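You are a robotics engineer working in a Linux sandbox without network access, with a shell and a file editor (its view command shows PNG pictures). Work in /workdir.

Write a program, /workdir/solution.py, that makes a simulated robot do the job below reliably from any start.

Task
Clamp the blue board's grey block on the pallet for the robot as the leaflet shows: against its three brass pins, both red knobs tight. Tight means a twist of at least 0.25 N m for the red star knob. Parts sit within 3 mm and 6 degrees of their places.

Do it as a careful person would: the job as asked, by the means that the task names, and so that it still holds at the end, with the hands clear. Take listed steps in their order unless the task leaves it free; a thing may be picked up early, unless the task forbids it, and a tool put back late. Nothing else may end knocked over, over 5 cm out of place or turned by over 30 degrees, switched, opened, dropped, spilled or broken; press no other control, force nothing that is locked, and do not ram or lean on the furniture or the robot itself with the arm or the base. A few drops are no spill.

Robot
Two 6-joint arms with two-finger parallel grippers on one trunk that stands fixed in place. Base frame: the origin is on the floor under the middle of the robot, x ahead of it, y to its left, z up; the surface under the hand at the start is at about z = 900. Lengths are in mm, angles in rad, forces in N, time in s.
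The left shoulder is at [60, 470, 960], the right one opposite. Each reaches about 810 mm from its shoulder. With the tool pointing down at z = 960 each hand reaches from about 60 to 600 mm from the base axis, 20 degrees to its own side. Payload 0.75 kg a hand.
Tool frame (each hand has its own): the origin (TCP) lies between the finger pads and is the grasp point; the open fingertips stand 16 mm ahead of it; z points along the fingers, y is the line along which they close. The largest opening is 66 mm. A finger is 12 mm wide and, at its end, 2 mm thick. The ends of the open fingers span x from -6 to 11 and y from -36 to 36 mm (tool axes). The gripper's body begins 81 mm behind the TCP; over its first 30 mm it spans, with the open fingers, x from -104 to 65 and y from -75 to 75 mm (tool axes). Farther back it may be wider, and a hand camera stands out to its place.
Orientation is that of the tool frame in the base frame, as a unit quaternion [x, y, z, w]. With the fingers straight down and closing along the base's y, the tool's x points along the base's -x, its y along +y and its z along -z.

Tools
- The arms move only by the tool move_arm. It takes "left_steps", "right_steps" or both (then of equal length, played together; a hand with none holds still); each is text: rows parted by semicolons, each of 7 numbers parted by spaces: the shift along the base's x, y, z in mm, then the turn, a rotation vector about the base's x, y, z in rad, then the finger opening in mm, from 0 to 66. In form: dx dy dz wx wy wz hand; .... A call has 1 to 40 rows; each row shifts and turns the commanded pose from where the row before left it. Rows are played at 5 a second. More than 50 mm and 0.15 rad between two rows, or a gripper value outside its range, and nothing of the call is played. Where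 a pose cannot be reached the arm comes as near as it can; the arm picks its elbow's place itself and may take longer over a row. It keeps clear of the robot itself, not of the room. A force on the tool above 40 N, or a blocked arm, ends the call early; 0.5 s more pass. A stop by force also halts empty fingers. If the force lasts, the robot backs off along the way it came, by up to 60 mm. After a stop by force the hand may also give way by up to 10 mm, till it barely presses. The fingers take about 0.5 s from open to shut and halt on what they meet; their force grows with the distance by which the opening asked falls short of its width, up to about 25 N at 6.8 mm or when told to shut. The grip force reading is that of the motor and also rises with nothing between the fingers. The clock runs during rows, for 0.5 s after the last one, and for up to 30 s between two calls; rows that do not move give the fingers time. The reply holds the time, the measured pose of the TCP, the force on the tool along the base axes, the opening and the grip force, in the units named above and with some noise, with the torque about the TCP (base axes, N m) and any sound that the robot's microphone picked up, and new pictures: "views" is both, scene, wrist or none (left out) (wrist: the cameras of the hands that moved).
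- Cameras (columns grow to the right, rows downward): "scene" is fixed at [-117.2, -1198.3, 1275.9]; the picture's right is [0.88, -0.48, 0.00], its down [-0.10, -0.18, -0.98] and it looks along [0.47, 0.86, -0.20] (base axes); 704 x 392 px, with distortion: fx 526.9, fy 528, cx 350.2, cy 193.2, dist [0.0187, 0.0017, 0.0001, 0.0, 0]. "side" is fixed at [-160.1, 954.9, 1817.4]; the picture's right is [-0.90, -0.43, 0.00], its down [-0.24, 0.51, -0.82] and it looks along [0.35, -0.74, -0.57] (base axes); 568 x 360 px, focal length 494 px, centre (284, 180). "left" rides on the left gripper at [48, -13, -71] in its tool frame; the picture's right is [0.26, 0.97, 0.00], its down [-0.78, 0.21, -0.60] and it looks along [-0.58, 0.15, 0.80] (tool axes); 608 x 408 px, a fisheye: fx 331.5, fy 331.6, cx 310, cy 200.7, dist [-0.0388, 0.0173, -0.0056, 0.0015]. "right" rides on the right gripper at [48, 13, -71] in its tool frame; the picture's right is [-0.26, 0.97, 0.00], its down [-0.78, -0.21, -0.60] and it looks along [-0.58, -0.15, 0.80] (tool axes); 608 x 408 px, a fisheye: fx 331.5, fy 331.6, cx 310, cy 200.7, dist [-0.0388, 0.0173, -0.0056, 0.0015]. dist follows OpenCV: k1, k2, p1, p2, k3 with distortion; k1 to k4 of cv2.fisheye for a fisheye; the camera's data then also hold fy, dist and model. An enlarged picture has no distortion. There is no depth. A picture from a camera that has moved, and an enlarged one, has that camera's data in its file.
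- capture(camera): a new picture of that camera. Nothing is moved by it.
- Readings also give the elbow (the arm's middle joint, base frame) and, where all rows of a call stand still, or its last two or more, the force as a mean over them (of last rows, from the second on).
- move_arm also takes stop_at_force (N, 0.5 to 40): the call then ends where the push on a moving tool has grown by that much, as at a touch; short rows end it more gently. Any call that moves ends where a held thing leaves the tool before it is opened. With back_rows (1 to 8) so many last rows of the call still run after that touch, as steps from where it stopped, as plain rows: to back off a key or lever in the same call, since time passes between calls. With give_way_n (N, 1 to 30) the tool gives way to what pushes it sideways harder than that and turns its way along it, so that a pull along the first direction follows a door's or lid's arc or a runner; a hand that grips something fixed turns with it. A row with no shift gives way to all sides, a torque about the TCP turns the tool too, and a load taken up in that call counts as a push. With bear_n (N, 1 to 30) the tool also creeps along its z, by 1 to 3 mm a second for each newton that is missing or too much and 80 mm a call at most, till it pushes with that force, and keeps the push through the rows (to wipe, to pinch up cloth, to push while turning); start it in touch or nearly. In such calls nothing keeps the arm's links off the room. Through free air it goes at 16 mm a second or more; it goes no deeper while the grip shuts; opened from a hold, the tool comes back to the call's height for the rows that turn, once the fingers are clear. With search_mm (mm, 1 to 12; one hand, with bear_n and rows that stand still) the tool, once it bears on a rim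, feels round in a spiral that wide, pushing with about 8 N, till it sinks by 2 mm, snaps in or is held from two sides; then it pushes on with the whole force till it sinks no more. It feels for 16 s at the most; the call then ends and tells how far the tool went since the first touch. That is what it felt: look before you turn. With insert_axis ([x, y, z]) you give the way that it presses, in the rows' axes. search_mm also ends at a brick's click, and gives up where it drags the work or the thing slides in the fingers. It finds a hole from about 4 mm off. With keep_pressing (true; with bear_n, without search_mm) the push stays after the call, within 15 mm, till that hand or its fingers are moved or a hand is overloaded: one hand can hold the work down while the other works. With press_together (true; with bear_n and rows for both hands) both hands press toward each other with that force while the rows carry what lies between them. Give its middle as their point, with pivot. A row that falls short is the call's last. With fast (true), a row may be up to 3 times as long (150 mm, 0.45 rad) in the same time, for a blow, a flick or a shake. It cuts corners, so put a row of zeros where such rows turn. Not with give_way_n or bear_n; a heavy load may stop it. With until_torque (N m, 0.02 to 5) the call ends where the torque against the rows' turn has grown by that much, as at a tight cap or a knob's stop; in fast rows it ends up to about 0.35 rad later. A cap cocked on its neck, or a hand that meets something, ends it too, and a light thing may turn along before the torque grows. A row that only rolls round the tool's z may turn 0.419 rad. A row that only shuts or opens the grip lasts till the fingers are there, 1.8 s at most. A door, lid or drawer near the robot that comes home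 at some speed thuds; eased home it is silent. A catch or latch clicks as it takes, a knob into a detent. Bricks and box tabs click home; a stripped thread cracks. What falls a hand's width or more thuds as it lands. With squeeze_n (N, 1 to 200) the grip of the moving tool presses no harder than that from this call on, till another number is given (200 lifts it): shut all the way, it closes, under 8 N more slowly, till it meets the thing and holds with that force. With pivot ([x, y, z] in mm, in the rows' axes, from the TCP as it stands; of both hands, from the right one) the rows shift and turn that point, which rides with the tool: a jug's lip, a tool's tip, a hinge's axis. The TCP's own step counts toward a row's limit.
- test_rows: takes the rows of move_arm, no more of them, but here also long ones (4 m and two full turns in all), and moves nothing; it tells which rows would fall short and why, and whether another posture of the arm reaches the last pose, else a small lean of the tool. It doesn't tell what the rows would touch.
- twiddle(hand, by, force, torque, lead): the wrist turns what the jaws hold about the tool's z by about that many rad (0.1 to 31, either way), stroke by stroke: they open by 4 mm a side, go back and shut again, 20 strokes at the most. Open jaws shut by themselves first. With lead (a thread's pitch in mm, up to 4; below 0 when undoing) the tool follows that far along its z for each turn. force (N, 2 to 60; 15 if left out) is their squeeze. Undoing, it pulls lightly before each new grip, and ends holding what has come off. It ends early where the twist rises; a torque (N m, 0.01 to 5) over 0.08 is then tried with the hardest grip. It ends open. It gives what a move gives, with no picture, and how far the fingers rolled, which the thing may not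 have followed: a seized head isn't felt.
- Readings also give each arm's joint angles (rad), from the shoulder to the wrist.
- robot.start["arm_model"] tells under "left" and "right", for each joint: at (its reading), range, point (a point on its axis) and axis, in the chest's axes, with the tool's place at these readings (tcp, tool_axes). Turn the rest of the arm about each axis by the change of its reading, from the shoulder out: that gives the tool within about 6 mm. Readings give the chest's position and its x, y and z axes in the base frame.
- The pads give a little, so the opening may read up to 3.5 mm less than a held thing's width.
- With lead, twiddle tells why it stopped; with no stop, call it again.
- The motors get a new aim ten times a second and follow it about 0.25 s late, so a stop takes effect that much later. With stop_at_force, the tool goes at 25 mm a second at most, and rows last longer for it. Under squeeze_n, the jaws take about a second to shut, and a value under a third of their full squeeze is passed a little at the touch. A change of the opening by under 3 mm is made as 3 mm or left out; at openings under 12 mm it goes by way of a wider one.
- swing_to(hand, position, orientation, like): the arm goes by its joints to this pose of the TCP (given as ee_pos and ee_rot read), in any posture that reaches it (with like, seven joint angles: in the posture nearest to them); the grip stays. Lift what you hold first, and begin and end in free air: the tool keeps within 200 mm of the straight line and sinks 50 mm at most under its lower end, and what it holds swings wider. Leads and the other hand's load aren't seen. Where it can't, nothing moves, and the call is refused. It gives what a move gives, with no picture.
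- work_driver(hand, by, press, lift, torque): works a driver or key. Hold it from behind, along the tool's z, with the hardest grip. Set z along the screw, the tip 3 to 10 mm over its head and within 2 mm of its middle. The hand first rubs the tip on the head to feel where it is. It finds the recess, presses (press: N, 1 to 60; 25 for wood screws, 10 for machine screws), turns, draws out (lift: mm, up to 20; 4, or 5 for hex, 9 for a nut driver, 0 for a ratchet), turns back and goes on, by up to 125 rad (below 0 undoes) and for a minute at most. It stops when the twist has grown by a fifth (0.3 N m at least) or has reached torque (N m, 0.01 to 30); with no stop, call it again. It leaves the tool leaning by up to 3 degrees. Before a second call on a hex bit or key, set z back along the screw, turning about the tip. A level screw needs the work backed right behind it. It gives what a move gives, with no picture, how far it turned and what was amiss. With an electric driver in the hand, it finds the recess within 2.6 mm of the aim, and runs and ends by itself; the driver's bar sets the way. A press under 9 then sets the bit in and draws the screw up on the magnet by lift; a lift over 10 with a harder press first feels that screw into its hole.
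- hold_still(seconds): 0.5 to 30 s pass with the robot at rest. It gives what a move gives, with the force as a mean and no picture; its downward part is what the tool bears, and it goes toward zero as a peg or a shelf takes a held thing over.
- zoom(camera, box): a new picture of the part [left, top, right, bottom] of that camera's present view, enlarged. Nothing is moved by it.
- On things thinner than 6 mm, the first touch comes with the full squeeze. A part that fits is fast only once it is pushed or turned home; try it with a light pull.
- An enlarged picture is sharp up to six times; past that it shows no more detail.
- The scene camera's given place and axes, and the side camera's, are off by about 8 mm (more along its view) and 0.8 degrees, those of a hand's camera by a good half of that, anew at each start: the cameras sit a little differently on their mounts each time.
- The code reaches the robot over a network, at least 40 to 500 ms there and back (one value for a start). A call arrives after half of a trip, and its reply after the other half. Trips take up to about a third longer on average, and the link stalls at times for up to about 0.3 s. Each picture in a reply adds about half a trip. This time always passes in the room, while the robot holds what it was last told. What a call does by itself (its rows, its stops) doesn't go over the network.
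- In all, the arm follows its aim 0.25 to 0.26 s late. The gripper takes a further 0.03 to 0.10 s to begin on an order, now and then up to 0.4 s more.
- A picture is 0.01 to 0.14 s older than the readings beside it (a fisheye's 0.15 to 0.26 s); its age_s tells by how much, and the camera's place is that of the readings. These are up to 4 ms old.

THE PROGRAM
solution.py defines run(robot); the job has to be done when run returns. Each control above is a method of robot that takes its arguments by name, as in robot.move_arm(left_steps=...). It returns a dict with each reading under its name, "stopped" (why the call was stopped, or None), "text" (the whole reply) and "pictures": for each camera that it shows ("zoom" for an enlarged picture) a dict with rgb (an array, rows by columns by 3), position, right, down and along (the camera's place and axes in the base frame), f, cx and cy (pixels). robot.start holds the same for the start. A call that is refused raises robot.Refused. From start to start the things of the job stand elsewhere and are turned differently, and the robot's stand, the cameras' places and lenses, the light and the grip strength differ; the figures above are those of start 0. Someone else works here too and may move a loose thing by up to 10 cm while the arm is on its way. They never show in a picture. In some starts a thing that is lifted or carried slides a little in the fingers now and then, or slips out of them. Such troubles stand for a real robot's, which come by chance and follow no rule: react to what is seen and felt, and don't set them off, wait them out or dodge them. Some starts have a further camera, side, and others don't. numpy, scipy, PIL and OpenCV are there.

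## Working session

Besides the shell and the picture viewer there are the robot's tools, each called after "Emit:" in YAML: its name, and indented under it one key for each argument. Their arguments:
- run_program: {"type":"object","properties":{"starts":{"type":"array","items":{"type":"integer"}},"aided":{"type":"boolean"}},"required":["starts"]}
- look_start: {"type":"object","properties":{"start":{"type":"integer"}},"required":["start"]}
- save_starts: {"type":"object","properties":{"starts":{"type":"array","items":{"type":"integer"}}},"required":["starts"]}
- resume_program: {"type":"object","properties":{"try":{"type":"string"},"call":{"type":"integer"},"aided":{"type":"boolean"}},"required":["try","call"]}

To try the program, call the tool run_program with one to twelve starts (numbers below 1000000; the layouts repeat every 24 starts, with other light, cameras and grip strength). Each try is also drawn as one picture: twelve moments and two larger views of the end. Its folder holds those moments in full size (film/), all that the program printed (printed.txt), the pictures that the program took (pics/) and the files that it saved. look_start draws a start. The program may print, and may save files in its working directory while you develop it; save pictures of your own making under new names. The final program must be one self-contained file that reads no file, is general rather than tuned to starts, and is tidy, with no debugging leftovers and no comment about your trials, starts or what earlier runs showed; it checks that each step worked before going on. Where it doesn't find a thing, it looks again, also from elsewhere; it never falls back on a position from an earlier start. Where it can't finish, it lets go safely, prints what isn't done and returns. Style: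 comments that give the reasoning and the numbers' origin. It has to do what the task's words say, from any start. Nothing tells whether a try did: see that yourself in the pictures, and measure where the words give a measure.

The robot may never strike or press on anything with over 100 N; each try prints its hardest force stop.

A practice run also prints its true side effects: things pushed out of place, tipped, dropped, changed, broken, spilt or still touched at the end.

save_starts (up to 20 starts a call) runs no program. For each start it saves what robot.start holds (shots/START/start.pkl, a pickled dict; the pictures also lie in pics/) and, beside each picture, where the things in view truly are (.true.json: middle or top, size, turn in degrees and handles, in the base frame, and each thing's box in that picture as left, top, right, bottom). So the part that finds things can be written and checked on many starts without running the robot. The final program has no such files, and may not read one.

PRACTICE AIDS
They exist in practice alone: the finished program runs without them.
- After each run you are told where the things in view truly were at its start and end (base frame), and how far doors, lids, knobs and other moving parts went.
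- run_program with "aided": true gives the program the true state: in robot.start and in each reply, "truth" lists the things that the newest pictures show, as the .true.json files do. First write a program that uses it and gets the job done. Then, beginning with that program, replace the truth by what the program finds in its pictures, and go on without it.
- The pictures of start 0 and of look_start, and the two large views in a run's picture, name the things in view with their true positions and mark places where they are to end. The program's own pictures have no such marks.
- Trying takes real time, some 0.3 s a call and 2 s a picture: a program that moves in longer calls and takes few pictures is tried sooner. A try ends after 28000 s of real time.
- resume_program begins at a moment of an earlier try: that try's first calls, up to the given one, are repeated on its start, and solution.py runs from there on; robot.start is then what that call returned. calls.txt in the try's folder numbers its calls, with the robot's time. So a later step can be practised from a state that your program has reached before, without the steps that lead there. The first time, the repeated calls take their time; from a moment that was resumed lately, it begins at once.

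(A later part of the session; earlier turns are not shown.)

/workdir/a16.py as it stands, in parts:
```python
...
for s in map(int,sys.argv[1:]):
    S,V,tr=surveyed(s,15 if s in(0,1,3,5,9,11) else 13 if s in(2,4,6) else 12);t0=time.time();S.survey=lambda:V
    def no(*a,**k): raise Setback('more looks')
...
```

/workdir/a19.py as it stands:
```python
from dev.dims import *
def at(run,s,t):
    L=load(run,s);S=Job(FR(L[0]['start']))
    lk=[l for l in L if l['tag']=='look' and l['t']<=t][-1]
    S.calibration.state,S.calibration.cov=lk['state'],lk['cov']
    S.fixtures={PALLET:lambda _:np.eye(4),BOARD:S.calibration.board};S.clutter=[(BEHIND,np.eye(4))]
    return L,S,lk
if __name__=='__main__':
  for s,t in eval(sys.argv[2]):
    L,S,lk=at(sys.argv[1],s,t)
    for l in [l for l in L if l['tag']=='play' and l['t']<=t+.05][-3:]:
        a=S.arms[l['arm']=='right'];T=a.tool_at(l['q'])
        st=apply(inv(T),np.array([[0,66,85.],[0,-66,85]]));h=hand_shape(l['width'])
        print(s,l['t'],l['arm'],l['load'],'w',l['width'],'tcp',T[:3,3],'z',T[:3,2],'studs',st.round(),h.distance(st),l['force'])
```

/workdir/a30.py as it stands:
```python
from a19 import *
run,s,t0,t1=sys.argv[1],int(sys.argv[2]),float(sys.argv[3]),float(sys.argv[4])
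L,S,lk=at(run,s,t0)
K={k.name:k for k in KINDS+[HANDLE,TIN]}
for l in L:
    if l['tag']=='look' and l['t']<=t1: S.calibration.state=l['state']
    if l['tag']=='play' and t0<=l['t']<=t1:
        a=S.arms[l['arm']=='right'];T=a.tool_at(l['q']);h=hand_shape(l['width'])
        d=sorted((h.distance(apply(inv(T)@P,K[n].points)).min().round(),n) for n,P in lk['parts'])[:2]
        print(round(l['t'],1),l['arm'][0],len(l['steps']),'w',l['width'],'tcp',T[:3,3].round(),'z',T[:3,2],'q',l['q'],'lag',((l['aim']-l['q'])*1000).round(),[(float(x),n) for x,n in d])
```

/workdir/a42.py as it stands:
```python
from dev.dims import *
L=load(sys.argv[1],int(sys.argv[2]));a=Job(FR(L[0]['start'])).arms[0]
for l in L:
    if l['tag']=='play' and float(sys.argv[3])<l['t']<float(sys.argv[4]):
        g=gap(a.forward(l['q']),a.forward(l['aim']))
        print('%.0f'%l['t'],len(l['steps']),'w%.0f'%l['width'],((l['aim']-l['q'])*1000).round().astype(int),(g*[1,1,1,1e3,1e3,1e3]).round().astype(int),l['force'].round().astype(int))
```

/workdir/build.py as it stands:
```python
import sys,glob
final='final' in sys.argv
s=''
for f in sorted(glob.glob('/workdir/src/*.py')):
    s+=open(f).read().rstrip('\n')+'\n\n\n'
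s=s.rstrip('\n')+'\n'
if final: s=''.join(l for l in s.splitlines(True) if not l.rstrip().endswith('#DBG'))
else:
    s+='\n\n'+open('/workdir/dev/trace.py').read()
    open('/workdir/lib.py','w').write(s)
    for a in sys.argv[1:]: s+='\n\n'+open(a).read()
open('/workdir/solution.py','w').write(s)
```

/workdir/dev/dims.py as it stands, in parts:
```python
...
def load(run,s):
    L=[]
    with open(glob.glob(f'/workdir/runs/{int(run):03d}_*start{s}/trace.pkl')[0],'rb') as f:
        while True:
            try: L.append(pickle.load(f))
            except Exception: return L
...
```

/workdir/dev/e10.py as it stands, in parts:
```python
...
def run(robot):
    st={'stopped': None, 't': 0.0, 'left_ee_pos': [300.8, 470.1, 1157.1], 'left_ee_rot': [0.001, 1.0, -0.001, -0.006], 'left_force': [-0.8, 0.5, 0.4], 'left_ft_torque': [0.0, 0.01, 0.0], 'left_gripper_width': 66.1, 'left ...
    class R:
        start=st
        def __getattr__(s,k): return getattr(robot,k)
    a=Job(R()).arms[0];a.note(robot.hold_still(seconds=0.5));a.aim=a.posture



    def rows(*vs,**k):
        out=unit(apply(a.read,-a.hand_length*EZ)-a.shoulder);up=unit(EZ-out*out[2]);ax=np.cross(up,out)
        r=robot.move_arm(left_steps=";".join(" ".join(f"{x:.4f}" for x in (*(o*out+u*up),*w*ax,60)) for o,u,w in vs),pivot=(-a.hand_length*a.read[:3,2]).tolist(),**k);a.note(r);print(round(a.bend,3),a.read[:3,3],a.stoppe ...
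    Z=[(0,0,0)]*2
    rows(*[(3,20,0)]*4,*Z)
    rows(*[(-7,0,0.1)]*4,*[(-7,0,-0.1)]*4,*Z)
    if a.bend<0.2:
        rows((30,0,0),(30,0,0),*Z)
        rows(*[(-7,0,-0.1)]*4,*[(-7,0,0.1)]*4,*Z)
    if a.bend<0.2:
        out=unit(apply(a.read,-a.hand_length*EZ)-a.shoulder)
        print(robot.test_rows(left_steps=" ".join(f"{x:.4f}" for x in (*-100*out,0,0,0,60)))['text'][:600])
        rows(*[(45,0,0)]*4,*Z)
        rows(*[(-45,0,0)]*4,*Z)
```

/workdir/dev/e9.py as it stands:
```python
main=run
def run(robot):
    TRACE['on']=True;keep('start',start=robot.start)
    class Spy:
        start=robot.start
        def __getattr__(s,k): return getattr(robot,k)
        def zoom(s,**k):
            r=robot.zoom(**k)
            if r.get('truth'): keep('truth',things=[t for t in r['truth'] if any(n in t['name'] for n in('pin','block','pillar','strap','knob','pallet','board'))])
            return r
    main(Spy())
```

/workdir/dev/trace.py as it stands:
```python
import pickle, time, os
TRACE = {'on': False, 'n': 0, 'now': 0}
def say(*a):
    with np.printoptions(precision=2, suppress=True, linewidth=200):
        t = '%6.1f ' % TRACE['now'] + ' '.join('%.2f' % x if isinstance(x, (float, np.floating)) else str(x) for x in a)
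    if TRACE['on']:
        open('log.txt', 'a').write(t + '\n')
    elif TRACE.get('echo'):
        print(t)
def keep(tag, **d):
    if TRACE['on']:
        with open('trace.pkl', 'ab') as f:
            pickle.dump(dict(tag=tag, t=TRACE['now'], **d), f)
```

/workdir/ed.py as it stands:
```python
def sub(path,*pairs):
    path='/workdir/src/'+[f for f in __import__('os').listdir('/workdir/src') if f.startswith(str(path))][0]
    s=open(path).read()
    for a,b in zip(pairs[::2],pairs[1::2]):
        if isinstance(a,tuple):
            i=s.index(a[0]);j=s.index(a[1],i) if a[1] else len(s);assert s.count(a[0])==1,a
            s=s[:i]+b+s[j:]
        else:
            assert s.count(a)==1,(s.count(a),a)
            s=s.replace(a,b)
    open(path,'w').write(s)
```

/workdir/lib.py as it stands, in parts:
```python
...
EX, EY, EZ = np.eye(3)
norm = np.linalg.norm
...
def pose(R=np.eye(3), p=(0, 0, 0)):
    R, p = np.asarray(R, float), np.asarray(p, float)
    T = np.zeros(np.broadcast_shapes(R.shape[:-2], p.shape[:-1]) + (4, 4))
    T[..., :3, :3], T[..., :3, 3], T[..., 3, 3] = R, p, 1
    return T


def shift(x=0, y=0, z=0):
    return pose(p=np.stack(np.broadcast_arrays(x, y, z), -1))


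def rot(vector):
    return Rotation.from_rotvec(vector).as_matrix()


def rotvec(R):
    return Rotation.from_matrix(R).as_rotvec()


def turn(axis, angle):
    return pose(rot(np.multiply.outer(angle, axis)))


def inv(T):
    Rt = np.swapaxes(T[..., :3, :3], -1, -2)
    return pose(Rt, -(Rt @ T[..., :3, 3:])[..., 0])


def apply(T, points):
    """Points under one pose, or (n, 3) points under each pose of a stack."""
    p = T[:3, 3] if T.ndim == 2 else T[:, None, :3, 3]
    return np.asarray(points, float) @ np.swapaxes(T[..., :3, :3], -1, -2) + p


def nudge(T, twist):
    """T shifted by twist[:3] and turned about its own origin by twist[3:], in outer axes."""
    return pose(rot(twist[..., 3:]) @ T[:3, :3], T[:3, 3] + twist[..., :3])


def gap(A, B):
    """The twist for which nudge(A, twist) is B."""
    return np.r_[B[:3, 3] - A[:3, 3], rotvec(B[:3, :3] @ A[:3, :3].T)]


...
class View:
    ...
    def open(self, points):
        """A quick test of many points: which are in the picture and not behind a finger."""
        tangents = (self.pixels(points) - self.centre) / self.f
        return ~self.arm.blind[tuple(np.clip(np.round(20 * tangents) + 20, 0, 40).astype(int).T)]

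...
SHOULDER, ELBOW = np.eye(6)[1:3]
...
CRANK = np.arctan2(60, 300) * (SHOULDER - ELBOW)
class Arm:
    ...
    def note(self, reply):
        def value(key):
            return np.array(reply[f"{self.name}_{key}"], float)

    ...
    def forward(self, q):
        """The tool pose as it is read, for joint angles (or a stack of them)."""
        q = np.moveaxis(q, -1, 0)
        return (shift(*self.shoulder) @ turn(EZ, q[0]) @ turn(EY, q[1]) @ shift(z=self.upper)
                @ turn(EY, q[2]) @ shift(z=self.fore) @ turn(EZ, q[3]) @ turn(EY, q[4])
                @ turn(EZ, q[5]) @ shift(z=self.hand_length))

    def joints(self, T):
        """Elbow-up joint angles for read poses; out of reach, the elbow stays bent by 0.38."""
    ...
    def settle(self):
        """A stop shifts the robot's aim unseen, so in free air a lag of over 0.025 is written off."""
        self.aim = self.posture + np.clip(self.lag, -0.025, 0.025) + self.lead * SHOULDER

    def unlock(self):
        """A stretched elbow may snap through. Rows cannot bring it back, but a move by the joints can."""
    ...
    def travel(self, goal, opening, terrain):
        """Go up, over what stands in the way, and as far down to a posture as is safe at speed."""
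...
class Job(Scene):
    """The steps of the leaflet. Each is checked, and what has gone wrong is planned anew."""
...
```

```bash
cd /workdir; export OMP_NUM_THREADS=1; python3 build.py dev/e9.py; cat > a45.py <<'E'
from a19 import *
L,S,lk=at('16',0,960);a=S.arms[0]
def chk(a,j,p,r):
    q=np.delete(j,2)*[-1,1,1,-1,1,-1]+CRANK;T=pose(Rotation.from_quat(r).as_matrix(),p)
    print(q,a.joints(T),gap(a.forward(q),T)*[1,1,1,57,57,57],norm(apply(T,-a.hand_length*EZ)-a.shoulder))
chk(a,[1.045, 0.929, 0.0, 0.033, -0.998, 1.899, 0.86],[462.3, 93.0, 1143.0],[-0.134, 0.886, 0.146, 0.42])
st=L[0]['start']
for a in S.arms: chk(a,*[st[a.name+k] for k in('_joint angles','_ee_pos','_ee_rot')])
print(st['arm_model']['left'],a.hand_length)
E
python3 a45.py; python3 a42.py 16 0 915 962 | sed 's/  */ /g'; python3 a30.py 16 0 915 942 | sed 's/  */ /g;s/.*q \[/[/;s/lag.*//' | paste -sd' '
```

```text
[-1.04  1.13 -0.16  1.    1.9  -0.86] [-1.05  0.86  0.38  0.94  1.74 -1.09] [ 0.04 -0.2   0.9  -0.1  -0.08 -0.18] 603.7770815491232
[ 0.   -0.14  1.39 -0.    1.9   0.  ] [ 0.   -0.14  1.39 -0.    1.9   0.  ] [-0.05 -0.2   0.36 -0.   -0.08 -0.02] 465.5862925080313
[-0.37 -0.05  1.17 -0.    2.04 -0.36] [ 0.37 -0.05  1.17  0.    2.04  0.36] [ -0.02 180.32  -0.03  -0.38  -0.01   0.28] 505.06073823487515
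{'at': [-0.00192, -0.33336, 0.0, 1.58633, 0.0014, 1.90066, -0.00332], 'range': [[-3.05433, 3.05433], [-1.81514, 1.22173], [0.0, 0.0], [0.03491, 3.10669], [-3.05433, 3.05433], [-1.8326, 2.19911], [-3.05433, 3.05433]], 'point': [[60.0, 470.0, -48.1], [60.0, 470.0, 0.0], [60.0, 470.0, 0.0], [18.1, 469.9, 303.0], [208.1, 470.3, 365.5], [303.1, 470.4, 396.7], [301.8, 470.3, 292.0]], 'axis': [[0.0, 0.0, -1.0], [-0.0018, 1.0, 0.0], [0.0, 0.0, 0.0], [-0.0018, 1.0, 0.0], [-0.95, -0.0017, -0.3124], [-0.0014, 1.0, -0.0013], [0.0121, 0.0014, 0.9999]], 'slides': [False, False, False, False, False, False, False], 'tcp': [300.8, 470.2, 197.0], 'tool_axes': [[-0.9999, 0.0012, 0.0113], [0.0012, 1.0, -0.0014], [-0.0113, -0.0014, -0.9999]]} 199.71654913902353
916 20 w62 [ -4 -27 1 7 -2 -17] [ -2 1 15 -30 -26 8] [-3 7 -2]
918 1 w62 [ -6 -53 6 8 -5 -15] [ -4 2 28 -50 -38 2] [ 4 -8 0]
919 0 w37 [ -6 -51 2 9 -9 -14] [ -3 1 28 -52 -40 -3] [ 1 -3 0]
925 27 w37 [ -3 5 -51 -6 29 -12] [ -1 -3 14 -14 -10 -13] [-8 7 0]
926 3 w62 [ -3 -30 -37 3 31 -34] [ -4 1 27 -10 -18 4] [ 8 -4 1]
932 20 w62 [ -4 -30 7 8 -4 -21] [ -2 1 15 -31 -28 10] [-4 7 -2]
933 1 w62 [ -5 -64 23 9 -14 -18] [ -3 3 29 -50 -40 -3] [ 4 -9 1]
934 1 w62 [ -5 -58 14 6 -10 -13] [ -4 3 28 -50 -35 -4] [ 4 -8 1]
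936 0 w37 [ -5 -52 3 6 -5 -12] [ -3 2 28 -51 -35 0] [ 4 -8 1]
942 28 w37 [0 0 0 0 0 0] [0 0 0 0 0 0] [3 1 6]
943 3 w37 [ 2 -38 -5 -6 15 4] [ -4 2 22 -23 -25 -10] [13 -8 -4]
944 2 w37 [ 5 -12 -22 -17 27 36] [ -2 0 15 -24 -26 -38] [ 5 -8 -11]
946 2 w37 [ 4 -9 -26 -18 29 51] [ -2 -1 15 -26 -35 -51] [ 4 -8 -10]
947 2 w37 [ 5 -6 -30 -21 34 69] [ -2 -1 15 -31 -42 -66] [ 3 -7 -8]
948 2 w37 [ 2 -6 -31 -17 30 60] [ -2 -2 15 -30 -41 -61] [ 2 -6 -9]
950 2 w37 [ 1 -3 -35 -16 32 61] [ -2 -2 15 -31 -42 -65] [ 1 -5 -8]
951 2 w37 [ 0 -4 -33 -16 30 61] [ -2 -2 15 -33 -43 -64] [ 0 -4 -9]
952 2 w38 [ -1 -3 -33 -19 27 66] [ -2 -3 14 -38 -44 -67] [-2 -2 -8]
953 2 w38 [ -3 -5 -31 -15 23 62] [ -3 -3 14 -37 -47 -64] [ -3 -1 -10]
955 2 w38 [ -4 -4 -28 -16 20 61] [ -3 -4 13 -38 -44 -63] [-3 -2 -7]
956 3 w62 [ -3 -12 -11 8 10 4] [ -2 1 9 -1 -20 -12] [ 7 -4 1]
961 20 w62 [ 5 2 -9 -11 -27 -18] [ 5 -4 0 -35 -15 -5] [-3 5 -1]
[-1.05 0.94 0.5 0.81 1.68 -1.59]  [-1.05 0.91 0.58 0.83 1.63 -1.62]  [-1.05 0.91 0.59 0.83 1.63 -1.62]  [-0.54 0.83 0.7 -0.7 1.53 1.42]  [-0.54 0.82 0.75 -0.69 1.49 1.44]  [-1.05 0.96 0.48 0.81 1.7 -1.62]  [-1.05 0.93 0.57 0.83 1.64 -1.64]  [-1.06 0.9 0.62 0.84 1.61 -1.65]  [-1.06 0.89 0.63 0.84 1.6 -1.65]  [-0.56 0.62 1.09 -0.7 1.13 1.23] 
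```

```bash
cd /workdir; python3 - <<'E'
s=open('dev/e10.py').read()
s=s[:s.index("    rows(*[(3,20,0)]")]+'''
    for test in ([(0,0,-0.1)]*3+[(-15,0,0.4),(-20,0,0.2),(-10,0,-0.1),(0,0,-0.1),(0,0,-0.1)],
                 [(-40,60,0),(-20,0,0),(0,-30,0),(0,-30,0)],
                 [(0,0,0.1)]*2+[(-15,0,-0.4),(-20,0,-0.1),(-10,0,0.1),(0,0,0.1),(0,0,0.1)],
                 [(-30,-50,0),(-30,25,0),(0,25,0)],
                 [(-140,0,0),(0,0,0),(40,0,0),(40,0,0)]):
        if a.bend<0.2:
            rows((3,0,0),*Z,*test,*Z,fast=True)
        if a.bend<0.2:
            rows(*[(2 if a.stopped else -sum(t[0] for t in test)/2,0,0)]*2,*Z)
'''
open('dev/e10.py','w').write(s)
E
python3 build.py dev/e10.py
```

```text
(no output)
```

Emit:
resume_program:
  try: "016_start0"
  call: 561
  aided: true

```text
start 0: the program ran to its end; ended at 1018 s after 11 calls; force stops 0; side effects: none; picture: runs/021_start0/film.png
truly, at the start (base frame, mm): brass stop pin middle [320.0, -206.0, 925.0], turned -90.0 degrees; brass stop pin middle [320.0, -256.0, 925.0], turned -90.0 degrees; brass stop pin middle [320.0, -306.0, 925.0], turned -90.0 degrees; small grey block middle [380.0, -256.0, 952.0], turned -90.0 degrees; heel pillar middle [518.0, -238.0, 911.0], turned 90.0 degrees; black clamp strap middle [317.0, -416.0, 933.0], turned -90.0 degrees; heel pillar middle [366.0, -144.0, 943.0], turned 112.0 degrees; black clamp strap middle [377.0, -416.0, 933.0], turned -90.0 degrees; red star knob middle [443.0, -361.0, 935.0], turned -90.0 degrees; red star knob middle [442.0, -441.0, 935.0], turned -90.0 degrees; clamp kit board middle [380.0, -331.0, 913.0], turned -90.0 degrees; red T-handle vice wrench middle [599.0, -301.0, 912.0], turned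 -85.0 degrees; swarf tin middle [590.0, -420.0, 925.0], turned -90.0 degrees; blue shop rag middle [622.0, 318.0, 901.0], its own corners [[506.0, 427.0, 901.0], [512.0, 209.0, 901.0], [732.0, 214.0, 901.0], [726.0, 432.0, 901.0]], 100% lying open
truly, at the end (base frame, mm): brass stop pin middle [458.0, 66.0, 929.0], turned -97.0 degrees; small grey block middle [459.0, 22.0, 956.0], turned -89.0 degrees; heel pillar middle [459.0, -81.0, 956.0], turned 4.0 degrees; black clamp strap middle [459.0, -47.0, 994.0], turned -89.0 degrees; heel pillar middle [457.0, 123.0, 956.0], turned 47.0 degrees; black clamp strap middle [457.0, 90.0, 994.0], turned 90.0 degrees; red star knob middle [458.0, 87.0, 1015.0], turned -110.0 degrees; red star knob middle [442.0, -441.0, 935.0], turned -90.0 degrees; steel pallet middle [458.0, 21.0, 955.0], turned -89.0 degrees; pallet leaflet middle [673.0, -24.0, 1033.0], turned -89.0 degrees; clamp kit board middle [380.0, -331.0, 913.0], turned -90.0 degrees; blue shop rag middle [622.0, 318.0, 901.0], its own corners [[506.0, 427.0, 901.0], [512.0, 209.0, 901.0], [732.0, 214.0, 901.0], [726.0, 432.0, 901.0]], 100% lying open; swarf tin middle [590.0, -420.0, 925.0], turned -90.0 degrees; red T-handle vice wrench middle [599.0, -301.0, 912.0], turned -84.0 degrees; paint brush middle [580.0, -610.0, 908.0], turned -82.0 degrees
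-0.164 [ 443.5   72.9 1083.2] None
-0.066 [ 457.4   45.5 1079.3] None
-0.066 [ 457.4   45.4 1079.3] None
-0.064 [ 457.4   45.5 1079.5] None
-0.164 [ 449.    60.5 1084.1] None
-0.057 [ 458.    45.3 1080.3] None
-0.057 [ 458.    45.3 1080.6] None
-0.057 [ 458.2   45.4 1081. ] None
-0.057 [ 457.9   45.  1080.6] None
-0.057 [ 457.8   45.  1080.8] None
```

```bash
cd /workdir; python3 - <<'E'
s=open('dev/e10.py').read()
s=s[:s.index("    for test in")]+'''
    robot.move_arm(left_steps=";".join(["-30 -18 0 0 0 0 60"]*5))
    rows((5,0,0),(5,0,0),*Z)
    for test in ([(-3,-5,0.1)]*5+[(-10,0,0)]*3,[(-1,-10,0.03)]*4+[(-4,-5,0.03)]*4+[(-10,0,0)]*3):
        if a.bend<0.2:
            rows(*test,*Z)
        if a.bend<0.2:
            rows(*[(2 if a.stopped else -sum(t[0] for t in test)/2,0,0)]*2,*Z)
    if a.bend<0.2:
        q=a.posture+[0,-0.5,0.6,0,-0.2,0];T=a.forward(q)
        r=robot.swing_to(hand="left",position=T[:3,3].tolist(),orientation=Rotation.from_matrix(T[:3,:3]).as_quat().tolist());a.note(r);print('swing',r['t'],a.bend)
'''
open('dev/e10.py','w').write(s)
E
python3 build.py dev/e10.py
```

```text
(no output)
```

Emit:
resume_program:
  try: "016_start0"
  call: 561
  aided: true

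```text
start 0: the program ran to its end; ended at 1014 s after 8 calls; force stops 0; side effects: none; picture: runs/022_start0/film.png
truly, at the start (base frame, mm): brass stop pin middle [320.0, -206.0, 925.0], turned -90.0 degrees; brass stop pin middle [320.0, -256.0, 925.0], turned -90.0 degrees; brass stop pin middle [320.0, -306.0, 925.0], turned -90.0 degrees; small grey block middle [380.0, -256.0, 952.0], turned -90.0 degrees; heel pillar middle [518.0, -238.0, 911.0], turned 90.0 degrees; black clamp strap middle [317.0, -416.0, 933.0], turned -90.0 degrees; heel pillar middle [366.0, -144.0, 943.0], turned 112.0 degrees; black clamp strap middle [377.0, -416.0, 933.0], turned -90.0 degrees; red star knob middle [443.0, -361.0, 935.0], turned -90.0 degrees; red star knob middle [442.0, -441.0, 935.0], turned -90.0 degrees; clamp kit board middle [380.0, -331.0, 913.0], turned -90.0 degrees; red T-handle vice wrench middle [599.0, -301.0, 912.0], turned -85.0 degrees; swarf tin middle [590.0, -420.0, 925.0], turned -90.0 degrees; blue shop rag middle [622.0, 318.0, 901.0], its own corners [[506.0, 427.0, 901.0], [512.0, 209.0, 901.0], [732.0, 214.0, 901.0], [726.0, 432.0, 901.0]], 100% lying open
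truly, at the end (base frame, mm): brass stop pin middle [458.0, 66.0, 929.0], turned -97.0 degrees; small grey block middle [459.0, 22.0, 956.0], turned -89.0 degrees; heel pillar middle [459.0, -81.0, 956.0], turned 4.0 degrees; black clamp strap middle [459.0, -47.0, 994.0], turned -89.0 degrees; heel pillar middle [457.0, 123.0, 956.0], turned 47.0 degrees; black clamp strap middle [457.0, 90.0, 994.0], turned 90.0 degrees; red star knob middle [458.0, 87.0, 1015.0], turned -110.0 degrees; red star knob middle [442.0, -441.0, 935.0], turned -90.0 degrees; steel pallet middle [458.0, 21.0, 955.0], turned -89.0 degrees; pallet leaflet middle [673.0, -24.0, 1033.0], turned -89.0 degrees; clamp kit board middle [380.0, -331.0, 913.0], turned -90.0 degrees; blue shop rag middle [622.0, 318.0, 901.0], its own corners [[506.0, 427.0, 901.0], [512.0, 209.0, 901.0], [732.0, 214.0, 901.0], [726.0, 432.0, 901.0]], 100% lying open; swarf tin middle [590.0, -420.0, 925.0], turned -90.0 degrees; red T-handle vice wrench middle [599.0, -301.0, 912.0], turned -84.0 degrees; paint brush middle [580.0, -610.0, 908.0], turned -82.0 degrees
-0.08 [ 424.3   28.2 1078.5] None
-0.164 [ 403.6   79.7 1084.5] None
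-0.124 [ 407.9   74.9 1077.8] None
-0.152 [ 407.4   74.5 1055.8] None
-0.052 [ 408.4   71.8 1043. ] None
swing 1014.0 -0.16439555984988075
```

```bash
cd /workdir; export OMP_NUM_THREADS=1 OPENBLAS_NUM_THREADS=1; python3 - <<'E'
from ed import sub
sub(40,('    def unlock(self):','    def travel('),'','        self.unlock()\n','',
'        self.bend = value("joint angles")[3] + CRANK[2]\n','',
('SHOULDER, ELBOW =','\n\nclass Arm'),'SHOULDER = np.eye(6)[1]\n',
'''        self.range = np.delete(model["range"], 2, 0) + CRANK[:, None] + [0.04, -0.04]
''','''        # Angles here are those of the straight lines from joint to joint, though the upper arm is
        # cranked. Of the seven joints that the robot lists, the third is fixed.
        crank = np.arctan2(60, 300)
        self.range = np.delete(model["range"], 2, 0) + [0.04, -0.04]
        self.range[1:3] += [[crank], [-crank]]
''',
'''    def joints(self, T):
        """Elbow-up joint angles for read poses; out of reach, the elbow stays bent by 0.38."""
''','''    def joints(self, T, least_bend=0.43):
        """Elbow-up joint angles for read poses.

        Out of reach, the elbow stays bent: a straight one may snap through, and then no move brings it back.
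        """
''','np.cos(0.38)','np.cos(least_bend)',
'return self.joints(self.read)','return self.joints(self.read, 0.1)')
E
python3 build.py dev/e9.py; cat > a46.py <<'E'
from dev.dims import *
for s in sys.argv[2:]:
    L=load(sys.argv[1],s);P=sorted((round(l['q'][2],2),round(l['t']),len(l['steps']),l['load']) for l in L if l['tag']=='play' and l['q'][2]<0.46)
    print(s,len(P),*[' '.join(map(str,p))+';' for p in P[:7]])
E
python3 a46.py 16 1 3 5 9 2 6 7
```

```text
1 5 0.43 264 15 None; 0.45 239 1 pin; 0.45 1339 4 None; 0.45 1343 3 None; 0.46 268 9 None;
3 10 0.38 382 3 None; 0.39 1393 16 None; 0.4 1409 16 None; 0.41 372 15 None; 0.41 380 0 None; 0.42 381 4 None; 0.43 1365 16 None;
5 9 0.3 1326 23 None; 0.4 730 26 None; 0.41 1504 5 None; 0.43 144 10 None; 0.43 1837 10 None; 0.45 2359 12 None; 0.45 2386 11 None;
9 8 0.41 1923 22 None; 0.42 299 20 None; 0.42 710 9 None; 0.43 356 16 None; 0.43 358 0 None; 0.44 706 4 None; 0.44 1264 5 None;
2 13 0.36 860 3 None; 0.4 1008 3 None; 0.41 896 3 None; 0.42 879 3 None; 0.42 933 3 None; 0.44 841 3 None; 0.44 1172 1 None;
6 1 0.43 926 22 None;
7 13 0.3 1305 20 None; 0.31 1448 20 None; 0.32 1530 20 None; 0.39 1249 20 None; 0.4 1204 20 None; 0.4 1227 20 None; 0.4 1307 1 None;
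```

```bash
cd /workdir; export OMP_NUM_THREADS=1 OPENBLAS_NUM_THREADS=1; cat > a47.py <<'E'
from dev.dims import *
from scipy.optimize import least_squares
for run,s in (13,6),(13,4),(13,2),(15,11),(15,3):
  L=load(run,s);S=Job(FR(L[0]['start']))
  ts=[float(x.split()[0]) for x in open(glob.glob(f'runs/{run:03d}_*start{s}/log.txt')[0]) if 'STOPPED' in x or 'stopped' in x]+[1e9]
  for a in S.arms:
    P=[l for l in L if l['tag']=='play' and l['arm']==a.name and l['t']<ts[0] and len(l['steps'])>6 and l['width']>55 and l['q'][2]>0.55]
    A=a.forward(np.array([l['aim'] for l in P]));Q=np.array([l['q'] for l in P])
    def lag(x): return 1000*(a.joints(shift(*x[:3])@A@pose(rot(x[3:6]/1000)),0.1)-Q)
    r=least_squares(lambda x:(lag(x)-x[6:]).ravel(),np.zeros(12),loss='soft_l1',f_scale=5)
    print(run,s,a.name[0],len(P),'raw',lag(np.zeros(6)).std(0).round(),'off',r.x[:6].round(),'mean',r.x[6:].round(),'std',lag(r.x).std(0).round(),'start',a.read[:3,3],(1000*rotvec((inv(a.read)@turn(EY,np.pi))[:3,:3])).round())
E
python3 a47.py | sed 's/  */ /g;s/\. / /g'
```

```text
Traceback (most recent call last):
  File "/workdir/a47.py", line 8, in <module>
    A=a.forward(np.array([l['aim'] for l in P]));Q=np.array([l['q'] for l in P])
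                          ~^^^^^^^
KeyError: 'aim'
```

```bash
cd /workdir; export OMP_NUM_THREADS=1 OPENBLAS_NUM_THREADS=1; python3 - <<'E'
s=open('a47.py').read()
s=s.replace("    P=[l for l in L","    T=a.read\n    for l in L:\n        if l['tag']=='play' and l['arm']==a.name:\n            for st in l['steps']: T=nudge(T,np.array(st))\n            l['A']=T\n    P=[l for l in L").replace("A=a.forward(np.array([l['aim'] for l in P]))","A=np.array([l['A'] for l in P])").replace("(13,6),(13,4),(13,2),(15,11),(15,3)","(16,6),(16,3),(16,2),(16,9),(16,5)")
open('a47.py','w').write(s)
E
python3 a47.py | sed 's/  */ /g;s/\. / /g'
```

```text
16 6 l 21 raw [ 8 15 20 17 16 13.] off [ 4 4 1 14 -9 -10.] mean [ 11 -9 1 -4 -16 -1.] std [ 3 10 10 5 7 8.] start [ 308 173.9 1118.5] [10 -8 -4.]
16 6 r 7 raw [ 3 17 18 5 23 7.] off [ 3 0 3 -15 -5 4.] mean [ -2 5 -5 -4 -15 4.] std [ 2 12 8 3 7 2.] start [ 281.1 -65.1 1117.5] [-14 -8 4.]
16 3 l 43 raw [11 15 20 22 18 16.] off [ 1 2 7 17 -12 115.] mean [ 3 -6 -7 -1 -8 115.] std [4 9 9 5 6 5.] start [ 282.2 60 1117.6] [14 -8 -4.]
16 3 r 47 raw [ 5 12 13 10 14 10.] off [ -0 0 4 -11 -11 -2.] mean [ -1 -4 -10 1 -2 -1.] std [ 3 10 8 5 5 5.] start [ 311.5 -279.5 1170 ] [-6 -8 0.]
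16 2 l 36 raw [10 15 25 19 22 15.] off [ -2 2 9 20 -7 -18.] mean [ -1 -11 -11 0 0 -17.] std [3 8 8 4 6 4.] start [ 282.7 61.6 1117.2] [16 -6 -4.]
16 2 r 13 raw [ 4 14 18 13 17 8.] off [ -1 0 6 -14 -11 65.] mean [ -1 -6 -14 3 -0 63.] std [4 8 7 4 3 4.] start [ 292.3 -199.4 1118.8] [-10 -8 4.]
16 9 l 43 raw [ 4 8 12 9 9 8.] off [ -1 -0 4 0 -10 -4.] mean [ 0 -9 -14 4 1 -9.] std [3 7 7 4 5 5.] start [ 300.7 470.4 1156.3] [ 0 -12 0.]
16 9 r 20 raw [ 7 12 11 13 9 10.] off [ -1 -1 3 -6 -8 -25.] mean [ -2 -6 -10 1 -2 -27.] std [ 5 13 9 6 6 5.] start [ 287.9 -303.8 1178.3] [-6 -8 2.]
16 5 l 23 raw [12 14 20 22 18 15.] off [ -0 1 7 17 -14 24.] mean [ 0 -12 -7 -1 -5 24.] std [ 3 12 11 4 8 4.] start [ 278.9 75.7 1117.4] [14 -6 -4.]
16 5 r 17 raw [ 5 14 15 12 13 8.] off [ -0 0 4 -15 -9 -1.] mean [ 1 -4 -12 4 -3 1.] std [ 4 10 7 5 4 4.] start [ 284.9 -210.5 1118.6] [-12 -6 2.]
```

```bash
cd /workdir; export OMP_NUM_THREADS=1 OPENBLAS_NUM_THREADS=1; python3 - <<'E'
from ed import sub
sub(40,('    def settle(self):','    def travel('),
'''    def settle(self):
        """The robot does not tell its aim, but in free air its joints lag by about LAG: average over that."""
        if not self.load:
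            excess = self.lag - self.LAG
            self.rests = 1 if np.abs(excess).max() > 0.08 else min(self.rests + 1, 8)
            self.aim = self.aim - excess / self.rests

''',
'''        self.load = None  # the part in the hand
''','''        self.rests = 0  # over how many rests in free air the aim has been averaged
        self.load = None  # the part in the hand
''',
'''    STRAY, SAG''','''    LAG = np.array([0, -8, -10, 0, -3, 0]) / 1000  # aim less reading, on average, with an empty hand
    STRAY, SAG''',
'''        self.aim = self.posture if self.stopped else [self.aim, *aims][-1]
''','''        self.aim, self.rests = (self.posture, 0) if self.stopped else ([self.aim, *aims][-1], self.rests)
''')
E
python3 build.py dev/e9.py; python3 - <<'E'
s=open('a16.py').read()
open('a16.py','w').write(s.replace("15 if s in(0,1,3,5,9,11) else 13 if s in(2,4,6) else 12","16 if s in(0,1,3,5,9,2,6,7) else 15 if s==11 else 13 if s==4 else 12"))
E
python3 a16.py 6
```

```text
6 knob1 knob1 strap1 strap1 block1 handle0 tin0 pin0 pin1 pin1 pillar1 pillar3 pin:l7/7 pin:l8/8 pin:l7/8 blo:l0/0 pil:l8/8 pil:l45/45 str:l30/30 str:l38/38 kno:l30/30 [l0 320] kno:l53/53 [l0 320] 32 13
```

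```bash
cd /workdir; cp -r src src_v23
```

```text
(no output)
```

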